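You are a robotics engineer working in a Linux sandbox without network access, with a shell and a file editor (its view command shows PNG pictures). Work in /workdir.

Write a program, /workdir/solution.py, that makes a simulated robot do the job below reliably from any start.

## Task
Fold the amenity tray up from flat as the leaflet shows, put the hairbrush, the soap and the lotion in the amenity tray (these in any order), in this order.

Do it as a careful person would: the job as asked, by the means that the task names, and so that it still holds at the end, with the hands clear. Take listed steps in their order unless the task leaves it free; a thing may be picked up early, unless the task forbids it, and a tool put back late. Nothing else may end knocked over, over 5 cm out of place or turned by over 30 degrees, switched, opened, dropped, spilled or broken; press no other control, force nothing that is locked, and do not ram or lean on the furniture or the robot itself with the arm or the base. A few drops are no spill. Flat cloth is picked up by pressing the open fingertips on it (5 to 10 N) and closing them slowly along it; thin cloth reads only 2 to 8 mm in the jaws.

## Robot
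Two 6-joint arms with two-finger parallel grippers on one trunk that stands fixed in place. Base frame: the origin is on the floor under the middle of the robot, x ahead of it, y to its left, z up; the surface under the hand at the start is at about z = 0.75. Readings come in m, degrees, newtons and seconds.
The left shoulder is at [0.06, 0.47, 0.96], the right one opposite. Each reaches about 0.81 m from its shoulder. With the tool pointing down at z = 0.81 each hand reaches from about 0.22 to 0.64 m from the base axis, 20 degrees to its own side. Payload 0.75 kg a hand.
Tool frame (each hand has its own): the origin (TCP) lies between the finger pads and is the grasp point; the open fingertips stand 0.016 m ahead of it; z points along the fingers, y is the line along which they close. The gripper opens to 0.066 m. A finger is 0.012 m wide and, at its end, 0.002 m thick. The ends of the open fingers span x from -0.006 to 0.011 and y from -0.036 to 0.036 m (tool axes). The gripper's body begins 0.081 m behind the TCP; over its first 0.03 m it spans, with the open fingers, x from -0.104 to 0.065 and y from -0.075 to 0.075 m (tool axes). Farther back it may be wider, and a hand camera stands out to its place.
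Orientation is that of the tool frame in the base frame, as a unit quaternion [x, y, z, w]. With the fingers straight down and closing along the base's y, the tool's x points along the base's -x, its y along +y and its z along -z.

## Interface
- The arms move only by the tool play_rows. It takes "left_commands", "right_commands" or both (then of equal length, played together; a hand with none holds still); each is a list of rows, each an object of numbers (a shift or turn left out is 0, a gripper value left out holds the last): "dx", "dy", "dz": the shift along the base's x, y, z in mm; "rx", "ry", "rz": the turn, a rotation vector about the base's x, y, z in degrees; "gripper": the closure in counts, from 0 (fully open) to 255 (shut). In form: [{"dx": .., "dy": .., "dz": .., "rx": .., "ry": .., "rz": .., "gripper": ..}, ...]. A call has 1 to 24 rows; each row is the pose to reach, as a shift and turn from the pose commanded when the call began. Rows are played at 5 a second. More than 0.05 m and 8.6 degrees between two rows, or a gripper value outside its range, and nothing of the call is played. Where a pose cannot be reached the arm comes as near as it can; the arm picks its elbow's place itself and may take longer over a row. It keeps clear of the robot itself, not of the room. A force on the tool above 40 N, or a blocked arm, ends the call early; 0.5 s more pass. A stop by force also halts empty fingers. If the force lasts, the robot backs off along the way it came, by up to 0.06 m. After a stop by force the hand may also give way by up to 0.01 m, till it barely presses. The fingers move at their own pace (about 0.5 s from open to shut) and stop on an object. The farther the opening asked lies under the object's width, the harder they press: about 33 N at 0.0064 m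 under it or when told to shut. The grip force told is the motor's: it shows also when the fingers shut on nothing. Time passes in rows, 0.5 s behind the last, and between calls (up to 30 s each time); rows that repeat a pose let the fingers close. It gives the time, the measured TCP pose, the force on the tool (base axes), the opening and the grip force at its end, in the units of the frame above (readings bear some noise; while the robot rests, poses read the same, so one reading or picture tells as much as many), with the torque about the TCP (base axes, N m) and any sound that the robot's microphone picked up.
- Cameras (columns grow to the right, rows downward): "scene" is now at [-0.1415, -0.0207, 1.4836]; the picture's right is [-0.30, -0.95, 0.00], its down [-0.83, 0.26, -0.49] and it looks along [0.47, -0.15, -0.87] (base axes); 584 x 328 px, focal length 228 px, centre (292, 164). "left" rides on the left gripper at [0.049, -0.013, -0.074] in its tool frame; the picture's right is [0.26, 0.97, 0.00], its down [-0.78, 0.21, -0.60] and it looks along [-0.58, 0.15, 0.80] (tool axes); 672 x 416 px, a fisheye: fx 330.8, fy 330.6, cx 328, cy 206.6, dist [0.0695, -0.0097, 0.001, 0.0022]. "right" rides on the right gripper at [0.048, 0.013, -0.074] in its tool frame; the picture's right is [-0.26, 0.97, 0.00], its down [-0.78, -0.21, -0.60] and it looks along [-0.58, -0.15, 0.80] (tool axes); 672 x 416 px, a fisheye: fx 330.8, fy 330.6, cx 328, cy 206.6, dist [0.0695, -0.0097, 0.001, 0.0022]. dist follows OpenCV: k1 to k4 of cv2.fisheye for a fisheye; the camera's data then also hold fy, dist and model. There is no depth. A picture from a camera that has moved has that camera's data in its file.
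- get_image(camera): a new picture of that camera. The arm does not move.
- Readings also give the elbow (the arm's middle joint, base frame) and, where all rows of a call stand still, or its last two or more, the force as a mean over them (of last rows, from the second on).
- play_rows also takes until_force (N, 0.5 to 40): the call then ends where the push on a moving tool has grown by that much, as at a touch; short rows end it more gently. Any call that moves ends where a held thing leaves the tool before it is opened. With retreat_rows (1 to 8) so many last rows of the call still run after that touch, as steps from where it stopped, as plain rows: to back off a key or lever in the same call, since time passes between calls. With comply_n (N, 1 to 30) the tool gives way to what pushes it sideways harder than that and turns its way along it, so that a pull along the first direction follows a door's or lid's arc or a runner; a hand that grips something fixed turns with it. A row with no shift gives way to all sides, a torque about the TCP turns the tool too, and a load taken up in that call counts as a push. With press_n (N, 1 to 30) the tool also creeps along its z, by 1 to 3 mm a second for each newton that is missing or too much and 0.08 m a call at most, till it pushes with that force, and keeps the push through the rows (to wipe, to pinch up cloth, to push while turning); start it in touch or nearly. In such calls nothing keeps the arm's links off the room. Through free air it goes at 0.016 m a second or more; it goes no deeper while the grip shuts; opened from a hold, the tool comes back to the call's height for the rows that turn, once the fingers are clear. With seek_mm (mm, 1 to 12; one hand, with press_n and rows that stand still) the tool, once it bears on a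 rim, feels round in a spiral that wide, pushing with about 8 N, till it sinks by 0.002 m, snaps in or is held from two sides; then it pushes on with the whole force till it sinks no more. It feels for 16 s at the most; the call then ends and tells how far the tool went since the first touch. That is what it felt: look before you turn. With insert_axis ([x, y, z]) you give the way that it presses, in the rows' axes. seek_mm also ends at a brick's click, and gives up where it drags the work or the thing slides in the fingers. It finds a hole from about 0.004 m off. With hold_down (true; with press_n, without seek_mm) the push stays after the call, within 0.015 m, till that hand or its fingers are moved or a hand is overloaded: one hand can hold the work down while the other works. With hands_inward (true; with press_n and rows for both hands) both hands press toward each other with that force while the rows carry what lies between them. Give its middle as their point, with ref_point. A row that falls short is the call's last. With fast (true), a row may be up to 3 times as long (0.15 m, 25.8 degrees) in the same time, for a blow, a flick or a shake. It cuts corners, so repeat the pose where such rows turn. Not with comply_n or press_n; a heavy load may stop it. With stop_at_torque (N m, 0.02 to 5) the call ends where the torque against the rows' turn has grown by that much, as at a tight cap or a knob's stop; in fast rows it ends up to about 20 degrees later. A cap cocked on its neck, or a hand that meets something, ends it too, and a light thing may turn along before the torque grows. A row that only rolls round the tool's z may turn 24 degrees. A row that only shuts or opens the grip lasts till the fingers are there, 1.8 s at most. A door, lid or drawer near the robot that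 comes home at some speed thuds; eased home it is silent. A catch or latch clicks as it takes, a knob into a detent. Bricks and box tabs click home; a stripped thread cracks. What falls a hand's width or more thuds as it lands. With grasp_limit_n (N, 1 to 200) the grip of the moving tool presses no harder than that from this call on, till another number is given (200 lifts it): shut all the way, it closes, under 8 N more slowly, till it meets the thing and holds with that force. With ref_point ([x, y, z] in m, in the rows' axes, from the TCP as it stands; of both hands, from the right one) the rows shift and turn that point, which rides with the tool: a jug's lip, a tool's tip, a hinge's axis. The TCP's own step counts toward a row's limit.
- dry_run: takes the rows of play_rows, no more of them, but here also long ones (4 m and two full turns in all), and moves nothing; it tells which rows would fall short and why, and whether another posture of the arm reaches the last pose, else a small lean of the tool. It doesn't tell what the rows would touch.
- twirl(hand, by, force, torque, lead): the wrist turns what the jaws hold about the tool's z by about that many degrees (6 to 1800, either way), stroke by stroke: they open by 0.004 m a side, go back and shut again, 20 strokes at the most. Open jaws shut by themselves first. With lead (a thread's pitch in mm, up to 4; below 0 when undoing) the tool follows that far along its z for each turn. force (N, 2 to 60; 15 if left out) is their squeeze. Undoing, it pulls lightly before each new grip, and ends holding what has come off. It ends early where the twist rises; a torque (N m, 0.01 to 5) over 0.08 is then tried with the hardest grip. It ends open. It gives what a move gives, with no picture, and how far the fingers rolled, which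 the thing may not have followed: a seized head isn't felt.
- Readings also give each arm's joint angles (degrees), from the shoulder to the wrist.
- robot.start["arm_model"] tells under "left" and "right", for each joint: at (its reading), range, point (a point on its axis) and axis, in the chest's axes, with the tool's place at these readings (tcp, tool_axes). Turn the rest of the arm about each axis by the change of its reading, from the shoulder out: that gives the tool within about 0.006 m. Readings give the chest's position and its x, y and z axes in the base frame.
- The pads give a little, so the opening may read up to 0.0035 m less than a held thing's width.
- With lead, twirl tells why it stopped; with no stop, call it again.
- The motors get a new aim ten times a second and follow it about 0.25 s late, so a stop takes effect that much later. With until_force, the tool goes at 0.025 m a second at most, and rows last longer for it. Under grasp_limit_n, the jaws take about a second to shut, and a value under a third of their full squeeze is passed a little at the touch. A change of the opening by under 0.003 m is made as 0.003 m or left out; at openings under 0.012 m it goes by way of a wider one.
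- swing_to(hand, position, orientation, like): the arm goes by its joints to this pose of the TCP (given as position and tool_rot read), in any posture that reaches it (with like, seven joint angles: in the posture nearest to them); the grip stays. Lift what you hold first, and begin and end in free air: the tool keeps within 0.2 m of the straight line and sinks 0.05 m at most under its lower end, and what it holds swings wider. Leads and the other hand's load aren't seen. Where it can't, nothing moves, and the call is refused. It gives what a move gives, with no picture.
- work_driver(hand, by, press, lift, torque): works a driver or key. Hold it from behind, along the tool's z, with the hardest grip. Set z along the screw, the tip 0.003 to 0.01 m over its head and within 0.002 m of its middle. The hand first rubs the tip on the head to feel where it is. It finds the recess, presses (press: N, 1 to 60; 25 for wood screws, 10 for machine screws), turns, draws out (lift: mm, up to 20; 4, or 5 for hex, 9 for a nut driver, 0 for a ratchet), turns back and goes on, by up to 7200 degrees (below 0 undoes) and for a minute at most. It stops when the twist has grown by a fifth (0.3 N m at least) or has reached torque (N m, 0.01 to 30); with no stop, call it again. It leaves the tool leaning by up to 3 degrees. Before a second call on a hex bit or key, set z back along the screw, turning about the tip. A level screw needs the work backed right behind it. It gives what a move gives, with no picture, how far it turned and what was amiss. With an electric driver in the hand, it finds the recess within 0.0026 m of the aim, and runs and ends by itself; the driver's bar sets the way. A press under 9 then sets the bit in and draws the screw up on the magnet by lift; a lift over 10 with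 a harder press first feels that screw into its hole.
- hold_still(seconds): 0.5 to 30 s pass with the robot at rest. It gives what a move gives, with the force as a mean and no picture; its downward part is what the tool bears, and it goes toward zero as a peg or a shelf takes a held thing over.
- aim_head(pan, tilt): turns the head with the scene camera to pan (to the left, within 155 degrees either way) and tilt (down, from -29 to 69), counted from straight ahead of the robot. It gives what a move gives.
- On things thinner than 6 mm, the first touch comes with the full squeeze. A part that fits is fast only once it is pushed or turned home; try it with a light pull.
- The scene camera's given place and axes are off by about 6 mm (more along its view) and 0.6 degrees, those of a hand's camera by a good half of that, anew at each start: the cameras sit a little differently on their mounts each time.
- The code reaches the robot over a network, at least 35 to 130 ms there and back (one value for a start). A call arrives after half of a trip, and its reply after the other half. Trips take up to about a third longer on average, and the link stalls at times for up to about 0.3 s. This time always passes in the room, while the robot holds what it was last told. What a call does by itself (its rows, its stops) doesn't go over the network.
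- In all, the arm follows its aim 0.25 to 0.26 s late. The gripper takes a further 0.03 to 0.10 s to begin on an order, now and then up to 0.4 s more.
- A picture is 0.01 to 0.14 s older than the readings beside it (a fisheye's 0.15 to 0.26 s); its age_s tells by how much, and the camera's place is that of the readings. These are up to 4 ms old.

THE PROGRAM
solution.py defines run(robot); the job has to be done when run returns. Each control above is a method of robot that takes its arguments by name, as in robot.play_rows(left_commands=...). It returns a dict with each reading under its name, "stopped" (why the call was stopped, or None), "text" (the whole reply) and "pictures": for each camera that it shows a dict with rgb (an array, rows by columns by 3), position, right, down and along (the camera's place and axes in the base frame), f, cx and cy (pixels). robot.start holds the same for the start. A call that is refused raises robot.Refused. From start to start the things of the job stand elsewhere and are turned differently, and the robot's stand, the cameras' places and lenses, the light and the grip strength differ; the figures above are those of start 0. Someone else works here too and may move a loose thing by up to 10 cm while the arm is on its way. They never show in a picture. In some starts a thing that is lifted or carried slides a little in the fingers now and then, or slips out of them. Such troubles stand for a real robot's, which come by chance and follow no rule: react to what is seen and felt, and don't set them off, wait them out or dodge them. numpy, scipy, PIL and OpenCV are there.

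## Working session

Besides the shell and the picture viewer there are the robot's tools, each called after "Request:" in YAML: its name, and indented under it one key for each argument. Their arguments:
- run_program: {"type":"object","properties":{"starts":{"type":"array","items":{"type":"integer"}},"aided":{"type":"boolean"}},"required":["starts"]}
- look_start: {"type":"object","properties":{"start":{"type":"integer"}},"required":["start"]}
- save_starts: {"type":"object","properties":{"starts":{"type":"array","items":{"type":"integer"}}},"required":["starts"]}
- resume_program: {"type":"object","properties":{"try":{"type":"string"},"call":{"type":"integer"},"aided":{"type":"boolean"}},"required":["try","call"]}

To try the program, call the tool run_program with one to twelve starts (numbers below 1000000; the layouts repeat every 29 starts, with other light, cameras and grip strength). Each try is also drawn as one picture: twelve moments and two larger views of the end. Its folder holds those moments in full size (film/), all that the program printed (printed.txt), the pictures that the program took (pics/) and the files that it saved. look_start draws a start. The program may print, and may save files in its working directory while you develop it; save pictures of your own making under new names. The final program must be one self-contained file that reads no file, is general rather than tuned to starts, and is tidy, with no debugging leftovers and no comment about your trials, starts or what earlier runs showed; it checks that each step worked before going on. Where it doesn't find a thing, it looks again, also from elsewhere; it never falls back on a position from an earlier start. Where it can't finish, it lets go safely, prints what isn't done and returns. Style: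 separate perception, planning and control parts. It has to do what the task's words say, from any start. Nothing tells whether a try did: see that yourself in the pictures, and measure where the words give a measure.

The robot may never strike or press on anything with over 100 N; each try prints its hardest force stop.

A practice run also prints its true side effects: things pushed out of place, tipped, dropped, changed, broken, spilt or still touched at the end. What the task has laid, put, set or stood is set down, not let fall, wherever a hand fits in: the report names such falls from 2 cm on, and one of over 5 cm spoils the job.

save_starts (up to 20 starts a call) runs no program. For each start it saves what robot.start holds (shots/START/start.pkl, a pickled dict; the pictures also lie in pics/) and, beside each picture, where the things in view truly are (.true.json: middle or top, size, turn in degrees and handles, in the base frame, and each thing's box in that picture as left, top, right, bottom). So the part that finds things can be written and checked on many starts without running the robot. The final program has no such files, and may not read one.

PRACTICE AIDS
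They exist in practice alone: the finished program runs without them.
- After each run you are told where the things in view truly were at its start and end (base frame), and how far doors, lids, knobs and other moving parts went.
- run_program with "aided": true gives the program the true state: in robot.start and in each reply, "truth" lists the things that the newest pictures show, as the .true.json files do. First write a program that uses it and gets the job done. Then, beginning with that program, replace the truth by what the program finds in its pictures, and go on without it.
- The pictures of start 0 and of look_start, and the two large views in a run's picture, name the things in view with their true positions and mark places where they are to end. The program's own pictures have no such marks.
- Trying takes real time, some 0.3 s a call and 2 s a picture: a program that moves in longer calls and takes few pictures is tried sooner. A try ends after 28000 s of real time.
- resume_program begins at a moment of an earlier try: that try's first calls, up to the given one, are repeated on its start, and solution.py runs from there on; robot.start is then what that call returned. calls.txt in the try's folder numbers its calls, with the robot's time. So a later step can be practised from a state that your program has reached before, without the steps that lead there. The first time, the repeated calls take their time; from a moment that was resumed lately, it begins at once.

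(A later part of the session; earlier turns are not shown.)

```bash
cd /workdir; ls; ls dev; wc -l dev/*.py
```

```text
dev
dev_bak_ctx3
last.sh
pics
pics.sh
runs
shots
solution.py
start0
tmp
aid.py
build.py
dry.py
e1.py
e2.py
old
p1_geometry.py
p2_tray.py
p3_perception.py
p4_planning.py
p5_control.py
p6_lookout.py
p7_folding.py
prim.py
   124 dev/aid.py
     7 dev/build.py
    27 dev/dry.py
     9 dev/e1.py
    19 dev/e2.py
   282 dev/p1_geometry.py
   171 dev/p2_tray.py
   478 dev/p3_perception.py
   444 dev/p4_planning.py
   165 dev/p5_control.py
   114 dev/p6_lookout.py
   107 dev/p7_folding.py
   228 dev/prim.py
  2175 total
```

```bash
cd /workdir; cat dev/p1_geometry.py dev/p2_tray.py
```

```text
"""Folds the roll-end amenity tray and packs the hairbrush, the soap and the lotion into it.

Lengths are in millimetres and angles in degrees, except at the robot's interface.
"""
import itertools
from dataclasses import dataclass, field, replace

import cv2
import numpy as np
from scipy import ndimage
from scipy.optimize import least_squares
from scipy.spatial import ConvexHull, cKDTree
from scipy.spatial.transform import Rotation

# ======================================================================================
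# Geometry
# ======================================================================================

X, Y, Z = np.eye(3)
SIDES = (1, -1)
TABLE = 750.0


def vec(*values):
    return np.array(values, float)


def unit(v):
    v = np.asarray(v, float)
    return v / (np.linalg.norm(v, axis=-1, keepdims=True) + 1e-12)


def sind(angle):
    return np.sin(np.radians(angle))


def cosd(angle):
    return np.cos(np.radians(angle))


def bearing(x, y):
    return np.degrees(np.arctan2(y, x))


def wrap(angle, period=360.0):
    return (angle + period / 2) % period - period / 2


def ramp(value, low, high):
    return np.clip((value - low) / (high - low), 0, 1)


def turn(rotation_vector):
    """The matrix of a rotation vector."""
    return cv2.Rodrigues(np.radians(np.asarray(rotation_vector, float)))[0]


def turn_of(matrix):
    """The rotation vector of a matrix."""
    return Rotation.from_matrix(matrix).as_rotvec(degrees=True)


def axes_from(z, x):
    """Axes with the given z, and with x as near to the given one as it can be."""
    z = unit(z)
    x = unit(x - z * np.dot(x, z))
    return np.column_stack([x, np.cross(z, x), z])


class Pose:
    """A rigid placement: axes R and origin p."""

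    def __init__(self, R=None, p=(0, 0, 0)):
        self.R = np.eye(3) if R is None else R
        self.p = np.array(p, float)

    @staticmethod
    def level(x, y, z, yaw):
        return Pose(turn(Z * yaw), (x, y, z))

    @staticmethod
    def about(point, rotation_vector):
        R = turn(rotation_vector)
        return Pose(R, point - R @ point)

    def __matmul__(self, other):
        return Pose(self.R @ other.R, self.R @ other.p + self.p)

    def __call__(self, points):
        return np.asarray(points, float) @ self.R.T + self.p

    def inverse(self):
        return Pose(self.R.T, -self.R.T @ self.p)

    def shifted(self, by):
        return Pose(self.R, self.p + by)

    def nudged(self, step):
        """Shifted by step[:3] and turned about its own origin by step[3:6]."""
        return Pose(turn(step[3:6]) @ self.R, self.p + step[:3])

    def step_to(self, other):
        return np.r_[other.p - self.p, turn_of(other.R @ self.R.T)]

    @property
    def yaw(self):
        return bearing(self.R[0, 0], self.R[1, 0])


def box_corners(xs, ys, zs):
    return np.array(list(itertools.product(xs, ys, zs)), float)


def points_along(polygon, spacing):
    """Points along the sides of a closed polygon."""
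    return np.vstack([np.linspace(a, b, int(np.linalg.norm(b - a) / spacing) + 1, endpoint=False)
                      for a, b in zip(polygon, np.roll(polygon, -1, axis=0))])


def box_skin(low, high, spacing):
    """Points on the faces of a box."""
    grid = box_corners(*(np.linspace(a, b, int((b - a) / spacing) + 2) for a, b in zip(low, high)))
    return grid[np.any((grid == low) | (grid == high), axis=1)]


# ======================================================================================
# Models of the robot
# ======================================================================================

JOINTS = [0, 1, 3, 4, 5, 6]
TIP_AHEAD = 16.0
FULL_OPENING = 66.0
TOOL_IN_LINK = np.array([[0, 0, 1], [0, 1, 0], [-1, 0, 0]], float)


@dataclass
class Chain:
    """An arm's kinematics. Poses are those of the tool's axes at the fingertips."""
    sense: float
    shoulder: Pose
    lengths: np.ndarray
    zero: np.ndarray
    limits: np.ndarray

    @staticmethod
    def from_model(model, chest):
        points = (np.array(model["point"]) + chest) * 1000
        tcp = (np.array(model["tcp"]) + chest) * 1000
        upper, fore, hand = points[3] - points[1], points[5] - points[3], tcp - points[5]
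        lean = bearing(upper[2], np.dot(upper, np.cross(model["axis"][1], Z))) - model["at"][1]
        lengths = np.linalg.norm([upper, fore, hand], axis=1) + [0, 0, TIP_AHEAD]
        return Chain(np.sign(model["axis"][0][2]), Pose(p=points[1]), lengths,
                     vec(0, lean, -90 - lean, 0, 0, 0), np.array(model["range"])[JOINTS])

    def links(self, joints):
        """The fingertips' pose, and each joint's axis and a point on it."""
        q = joints + self.zero
        s = self.sense
        waist = self.shoulder.R @ turn(Z * s * q[0])
        elbow = self.shoulder.p + waist @ vec(sind(q[1]), 0, cosd(q[1])) * self.lengths[0]
        forearm = waist @ turn(Y * (q[1] + q[2])) @ turn(X * s * q[3])
        wrist = elbow + forearm[:, 0] * self.lengths[1]
        hand = forearm @ turn(Y * q[4]) @ turn(X * s * q[5])
        axes = [s * waist[:, 2], waist[:, 1], waist[:, 1], s * forearm[:, 0], forearm[:, 1], s * hand[:, 0]]
        points = [self.shoulder.p, self.shoulder.p, elbow, wrist, wrist, wrist]
        return Pose(hand @ TOOL_IN_LINK, wrist + hand[:, 0] * self.lengths[2]), np.array(axes), np.array(points)

    def pose(self, joints):
        return self.links(joints)[0]

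    def solve(self, pose):
        """The joint angles for a pose, elbow up; an arm that falls short comes out straight."""
        local = self.shoulder.inverse() @ pose
        wrist = local.p - local.R[:, 2] * self.lengths[2]
        a, b = self.lengths[:2]
        span = np.clip(np.linalg.norm(wrist), 100, a + b - 1e-6)
        heading = bearing(wrist[0], wrist[1])
        rise = bearing(np.hypot(wrist[0], wrist[1]), wrist[2])
        lean = 90 - rise - np.degrees(np.arccos((a * a + span * span - b * b) / (2 * a * span)))
        pitch = np.degrees(np.arccos((b * b + span * span - a * a) / (2 * b * span))) - rise
        M = (turn(Z * heading) @ turn(Y * pitch)).T @ local.R @ TOOL_IN_LINK.T
        bend = np.degrees(np.arccos(np.clip(M[0, 0], -1, 1)))
        s = self.sense
        return vec(s * heading, lean, pitch - lean, s * bearing(-M[2, 0], M[1, 0]), bend,
                   s * bearing(M[0, 2], M[0, 1])) - self.zero

    def spare_reach(self, pose):
        wrist = pose.p - pose.R[:, 2] * self.lengths[2]
        return self.lengths[:2].sum() - np.linalg.norm(wrist - self.shoulder.p)

    def reaches(self, pose, margin=0.0):
        joints = self.solve(pose)
        room = np.minimum(joints - self.limits[:, 0], self.limits[:, 1] - joints)
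        return self.spare_reach(pose) > 2 + margin and room.min() > 2.5 + margin / 2 and joints[4] > 6 + margin / 2

    def way(self, start, goal):
        """Poses on the straight line to the goal, turned as the joints would turn the tool."""
        first, last = self.solve(start), self.solve(goal)
        count = int(max(np.abs(last - first).max() / 5.5, np.linalg.norm(goal.p - start.p) / 28)) + 1
        poses = []
        for share in np.arange(1, count + 1) / count:
            by_joints = self.pose(first + share * (last - first))
            straight = Pose(by_joints.R, start.p + share * (goal.p - start.p))
            poses.append(straight)
            outward = unit(straight.p - straight.R[:, 2] * self.lengths[2] - self.shoulder.p)
            straight.p -= outward * max(0.0, min(15.0, self.spare_reach(by_joints)) - self.spare_reach(straight))
        return poses[:-1] + [goal]

    def loads(self, joints, contact):
        """The joints' torques from gravity (N m), and their torques per newton at a point of the tool."""
        tip, axes, points = self.links(joints)
        shoulder, elbow, wrist = points[1:4]
        masses = [(1, 0.80, (shoulder + 2 * elbow) / 3), (2, 0.32, 0.65 * elbow + 0.35 * wrist),
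                  (3, 0.41, 0.15 * elbow + 0.85 * wrist), (4, 0.12, wrist + 45 * tip.R[:, 2]),
                  (5, 0.65, tip((-8, 0, -126)))]
        gravity = np.zeros(6)
        for link, mass, centre in masses:
            lever = (centre - points) / 1000
            torque = 9.81 * mass * (lever[:, 0] * axes[:, 1] - lever[:, 1] * axes[:, 0])
            gravity[:link + 1] += torque[:link + 1]
        return gravity, np.cross(axes, tip(contact) - points) / 1000

    def corrected(self, errors):
        """The chain with errors of its joints' zeros (6), its mounting (5) and its two long links."""
        return replace(self, zero=self.zero + errors[:6],
                       shoulder=self.shoulder.nudged(np.r_[errors[6:11], 0]),
                       lengths=self.lengths + np.r_[errors[11:13], 0])


SAG_PER_NM = vec(0, 0.158, 0.160, 0.75, 0.5, 0)
GIVE_PER_NM = vec(0.25, 0.245, 0.25, 0.65, 0.65, 0.65)
FRICTION = vec(0.19, 0.16, 0.37, 0.16, 0.09, 0.29)
FRICTION_PER_NM = vec(0.03, 0.076, 0.02, 0.1, 0.15, 0)

# A finger in the fingertips' frame; its y counts from half the opening.
TIP_MIDDLE, TIP_HALF_WIDTH = 3.2, 4.9
FINGER_EDGES = [((8.1, 2.05, 0), (16.4, 19.55, -40.5), 0.08, 0.9),
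                ((8.1, 0.05, 0), (-1.7, 0.05, 0), 0.25, 0.75),
                ((-1.7, 0.05, 0), (-21.6, 5.6, -55.5), 0.05, 0.95)]
FINGER_SECTIONS = [(0, -1.7, 8.1, 0, 2), (-40, -16, 16.4, 4, 19.5), (-52, -21, 19.5, 4, 22),
                   (-62, -24, 30, 2, 22), (-74, -27, 31, 2, 22), (-96, -22, 22, 2, 22)]
# The rail, the motor, the hand camera, a bracket and the wrist.
HAND_BODY = [box_corners((-22, 22), (-76, 76), (-122, -96)), box_corners((-40, 30), (-22, 22), (-150, -96)),
             box_corners((22, 65), (-26, 26), (-112, -85)), box_corners((-115, -40), (-26, 26), (-158, -112)),
             box_corners((-35, 35), (-35, 35), (-250, -150))]
PLATFORM_FRONT, PLATFORM_TOP = 200.0, 835.0


def finger_pieces(opening):
    """The corners of the convex pieces that make up both fingers."""
    rings = [box_corners((x0, x1), (y0 + opening / 2, y1 + opening / 2), (z,))
             for z, x0, x1, y0, y1 in FINGER_SECTIONS]
    return [np.vstack(pair) * (1, side, 1) for side in SIDES for pair in zip(rings, rings[1:])]


def faces_of(pieces):
    """The planes that bound each of some convex pieces."""
    return np.array([np.resize(np.unique(ConvexHull(piece).equations.round(6), axis=0), (8, 4)) for piece in pieces])


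def gap_to(faces, points):
    """About how far the nearest point is from the nearest piece; negative inside one."""
    return (faces[..., :3] @ points.T + faces[..., 3:]).max(axis=1).min(initial=500.0)


BODY_FACES = faces_of(HAND_BODY)
FINGER_FACES = faces_of(finger_pieces(0)[:len(FINGER_SECTIONS) - 1])
BODY_SKIN = np.vstack([box_skin(piece[0], piece[-1], 22) for piece in HAND_BODY])


def hand_gap(pose, opening, points, fingers=True):
    """The clearance between a hand and some points."""
    local = pose.inverse()(points)
    local = local[np.all(np.abs(local - (-25, 0, -120)) < (130, 116, 170), axis=1)]
    gap = gap_to(BODY_FACES, local)
    local[:, 1] = np.abs(local[:, 1]) - opening / 2
    return min(gap, gap_to(FINGER_FACES, local)) if fingers else gap


def hand_skin(pose, opening):
    return pose(np.vstack([BODY_SKIN, *finger_pieces(opening)]))

# ======================================================================================
# Models of the tray and the toiletries
# ======================================================================================
# The tray's frame lies on the table under the middle of its floor, with x along its length.

CARD = 3.0
WALL_HINGE, WALL_EDGE = 59.0, 107.2
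EAR_HINGE, EAR_EDGE = 95.0, 150.3
OUTER_HINGE, TOP_HINGE, INNER_HINGE, INNER_EDGE = 98.3, 146.3, 153.2, 199.8
WALL_WIDTH, FLAP_WIDTH = WALL_EDGE - WALL_HINGE, INNER_EDGE - TOP_HINGE
RIM_HEIGHT = 52.0


@dataclass
class Panel:
    parent: object
    hinge: np.ndarray
    outward: np.ndarray
    outline: np.ndarray


def blank_panels():
    """The panels of the flat blank, each after the one that it hangs on."""
    def mirrored(half):
        return np.array(half + [(x, -y) for x, y in half[::-1]])

    def hinge(x, y):
        return vec(x, y, CARD / 2)

    wall = np.array([(-EAR_HINGE, WALL_HINGE), (-EAR_HINGE, WALL_EDGE),
                     (EAR_HINGE, WALL_EDGE), (EAR_HINGE, WALL_HINGE)])
    ear = np.array([(EAR_HINGE, 63), (EAR_HINGE, 105.2), (125.1, 103.3),
                    (EAR_EDGE, 89.3), (EAR_EDGE, 67), (144, 63)])
    outer = mirrored([(OUTER_HINGE, 60.3), (142, 60.3), (TOP_HINGE, 56.7)])
    top = mirrored([(TOP_HINGE, 56.7), (INNER_HINGE, 56.3)])
    inner = mirrored([(INNER_HINGE, 56.3), (INNER_EDGE, 53.4)])
    panels = {"floor": Panel(None, None, None, mirrored([(-OUTER_HINGE, WALL_HINGE), (OUTER_HINGE, WALL_HINGE)]))}
    for side in SIDES:
        panels["wall", side] = Panel("floor", hinge(0, side * WALL_HINGE), side * Y, wall * (1, side))
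        for end in SIDES:
            panels["ear", end, side] = Panel(("wall", side), hinge(end * EAR_HINGE, 0), end * X, ear * (end, side))
    for end in SIDES:
        panels["outer", end] = Panel("floor", hinge(end * OUTER_HINGE, 0), end * X, outer * (end, 1))
        panels["top", end] = Panel(("outer", end), hinge(end * TOP_HINGE, 0), end * X, top * (end, 1))
        panels["inner", end] = Panel(("top", end), hinge(end * INNER_HINGE, 0), end * X, inner * (end, 1))
    return panels


PANELS = blank_panels()
CREASES = list(PANELS)[1:]


def rim_samples():
    """Points along the flat blank's cut edges, the edges' outward normals and the faces' normals."""
    samples = []
    for panel in PANELS.values():
        middle = panel.outline.mean(axis=0)
        for a, b in zip(panel.outline, np.roll(panel.outline, -1, axis=0)):
            length, along = np.linalg.norm(b - a), unit(b - a)
            normal = vec(-along[1], along[0])
            normal *= np.sign(normal @ (a - middle))
            for x, y in a + np.arange(4, length - 3.5, 3.0)[:, None] * along:
                if not (abs(x) > INNER_EDGE - 1 and 17 < abs(y) < 46):
                    samples += [(x, y, 0, *normal, 0, -1), (x, y, CARD, *normal, 0, 1)]
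    table = np.array(samples)
    return table[:, :3], table[:, 3:6], table[:, 6:] * Z


RIM_PLACE, RIM_OUTWARD, RIM_FACE = rim_samples()
PRISMS = {name: np.array([(x, y, z) for z in (0, CARD) for x, y in panel.outline]) for name, panel in PANELS.items()}
BORDERS = {name: points_along(np.array([(x, y, CARD / 2) for x, y in panel.outline]), 5)
           for name, panel in PANELS.items()}


@dataclass
class Tray:
    """Where the tray lies and how far each crease is folded."""
    pose: Pose
    folds: dict = field(default_factory=lambda: dict.fromkeys(CREASES, 0.0))
    name = "amenity tray"
    colours = ("teal",)
    radius = 210.0

    def panel_poses(self):
        poses = {"floor": self.pose}
        for name in CREASES:
            panel = PANELS[name]
            axis = vec(panel.outward[1], -panel.outward[0], 0)
            poses[name] = poses[panel.parent] @ Pose.about(panel.hinge, axis * self.folds[name])
        return poses

    def solids(self):
        return [pose(PRISMS[name]) for name, pose in self.panel_poses().items()]

    def skin(self, without=()):
        """Points along the panels' borders."""
        return np.vstack([pose(BORDERS[name]) for name, pose in self.panel_poses().items() if name not in without])

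    def at(self, pose):
        return Tray(pose, self.folds)

    def with_folds(self, changes):
        return Tray(self.pose, {**self.folds, **changes})

    def varied(self, step, folds):
        return Tray(self.pose.nudged(step), {name: angle + folds.get(name, 0) for name, angle in self.folds.items()})

    def reversed(self):
        """The same tray with its frame turned half round."""
        return Tray(self.pose @ Pose.level(0, 0, 0, 180),
                    {(kind, *(-sign for sign in signs)): angle for (kind, *signs), angle in self.folds.items()})


def end_folds(end, outer, top, inner):
    return {("outer", end): outer, ("top", end): top, ("inner", end): inner}


@dataclass
class Item:
    """One of the toiletries. Its frame lies at its middle, with x along its length and z up as it stands."""
    name: str
    colours: tuple
    size: np.ndarray
    round: bool
    pieces: list
    pose: Pose = field(default_factory=Pose)

    @staticmethod
    def carton(name, colour, *size):
        return Item(name, (colour,), vec(*size), False, [box_corners(*np.outer(size, (-0.5, 0.5)))])

    @staticmethod
    def bottle(name, colours, *profile):
        circle = np.column_stack([cosd(np.arange(0, 360, 20)), sind(np.arange(0, 360, 20))])
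        size = vec(profile[0][0], profile[0][0], profile[-1][1])
        rings = [np.column_stack([circle * width / 2, np.full(len(circle), z - size[2] / 2)]) for width, z in profile]
        return Item(name, colours, size, True, [np.vstack(pair) for pair in zip(rings, rings[1:])])

    @property
    def radius(self):
        return np.linalg.norm(self.size) / 2

    @property
    def height(self):
        return np.ptp(np.vstack(self.solids())[:, 2])

    def solids(self):
        return [self.pose(piece) for piece in self.pieces]

    def skin(self):
        if self.round:
            return np.vstack([np.linspace(*np.split(solid, 2), 8).reshape(-1, 3) for solid in self.solids()])
        return self.pose(box_skin(-self.size / 2, self.size / 2, 7))

    def at(self, pose):
        return replace(self, pose=pose)

    def varied(self, step, folds):
        return self.at(self.pose.nudged(step))


ITEMS = [Item.carton("hairbrush", "white", 130, 28, 20), Item.carton("soap", "pink", 60, 45, 22),
         Item.bottle("lotion", ("amber", "dark"), (32, 0), (32, 52), (22, 61), (22, 75))]



def on_table(thing, x=430.0, y=0.0, lift=0.0):
    """The thing as it would stand at some place on the table."""
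    depth = 0 if isinstance(thing, Tray) else thing.size[2] / 2 + lift
    return thing.at(Pose(p=(x, y, TABLE + depth)))
```

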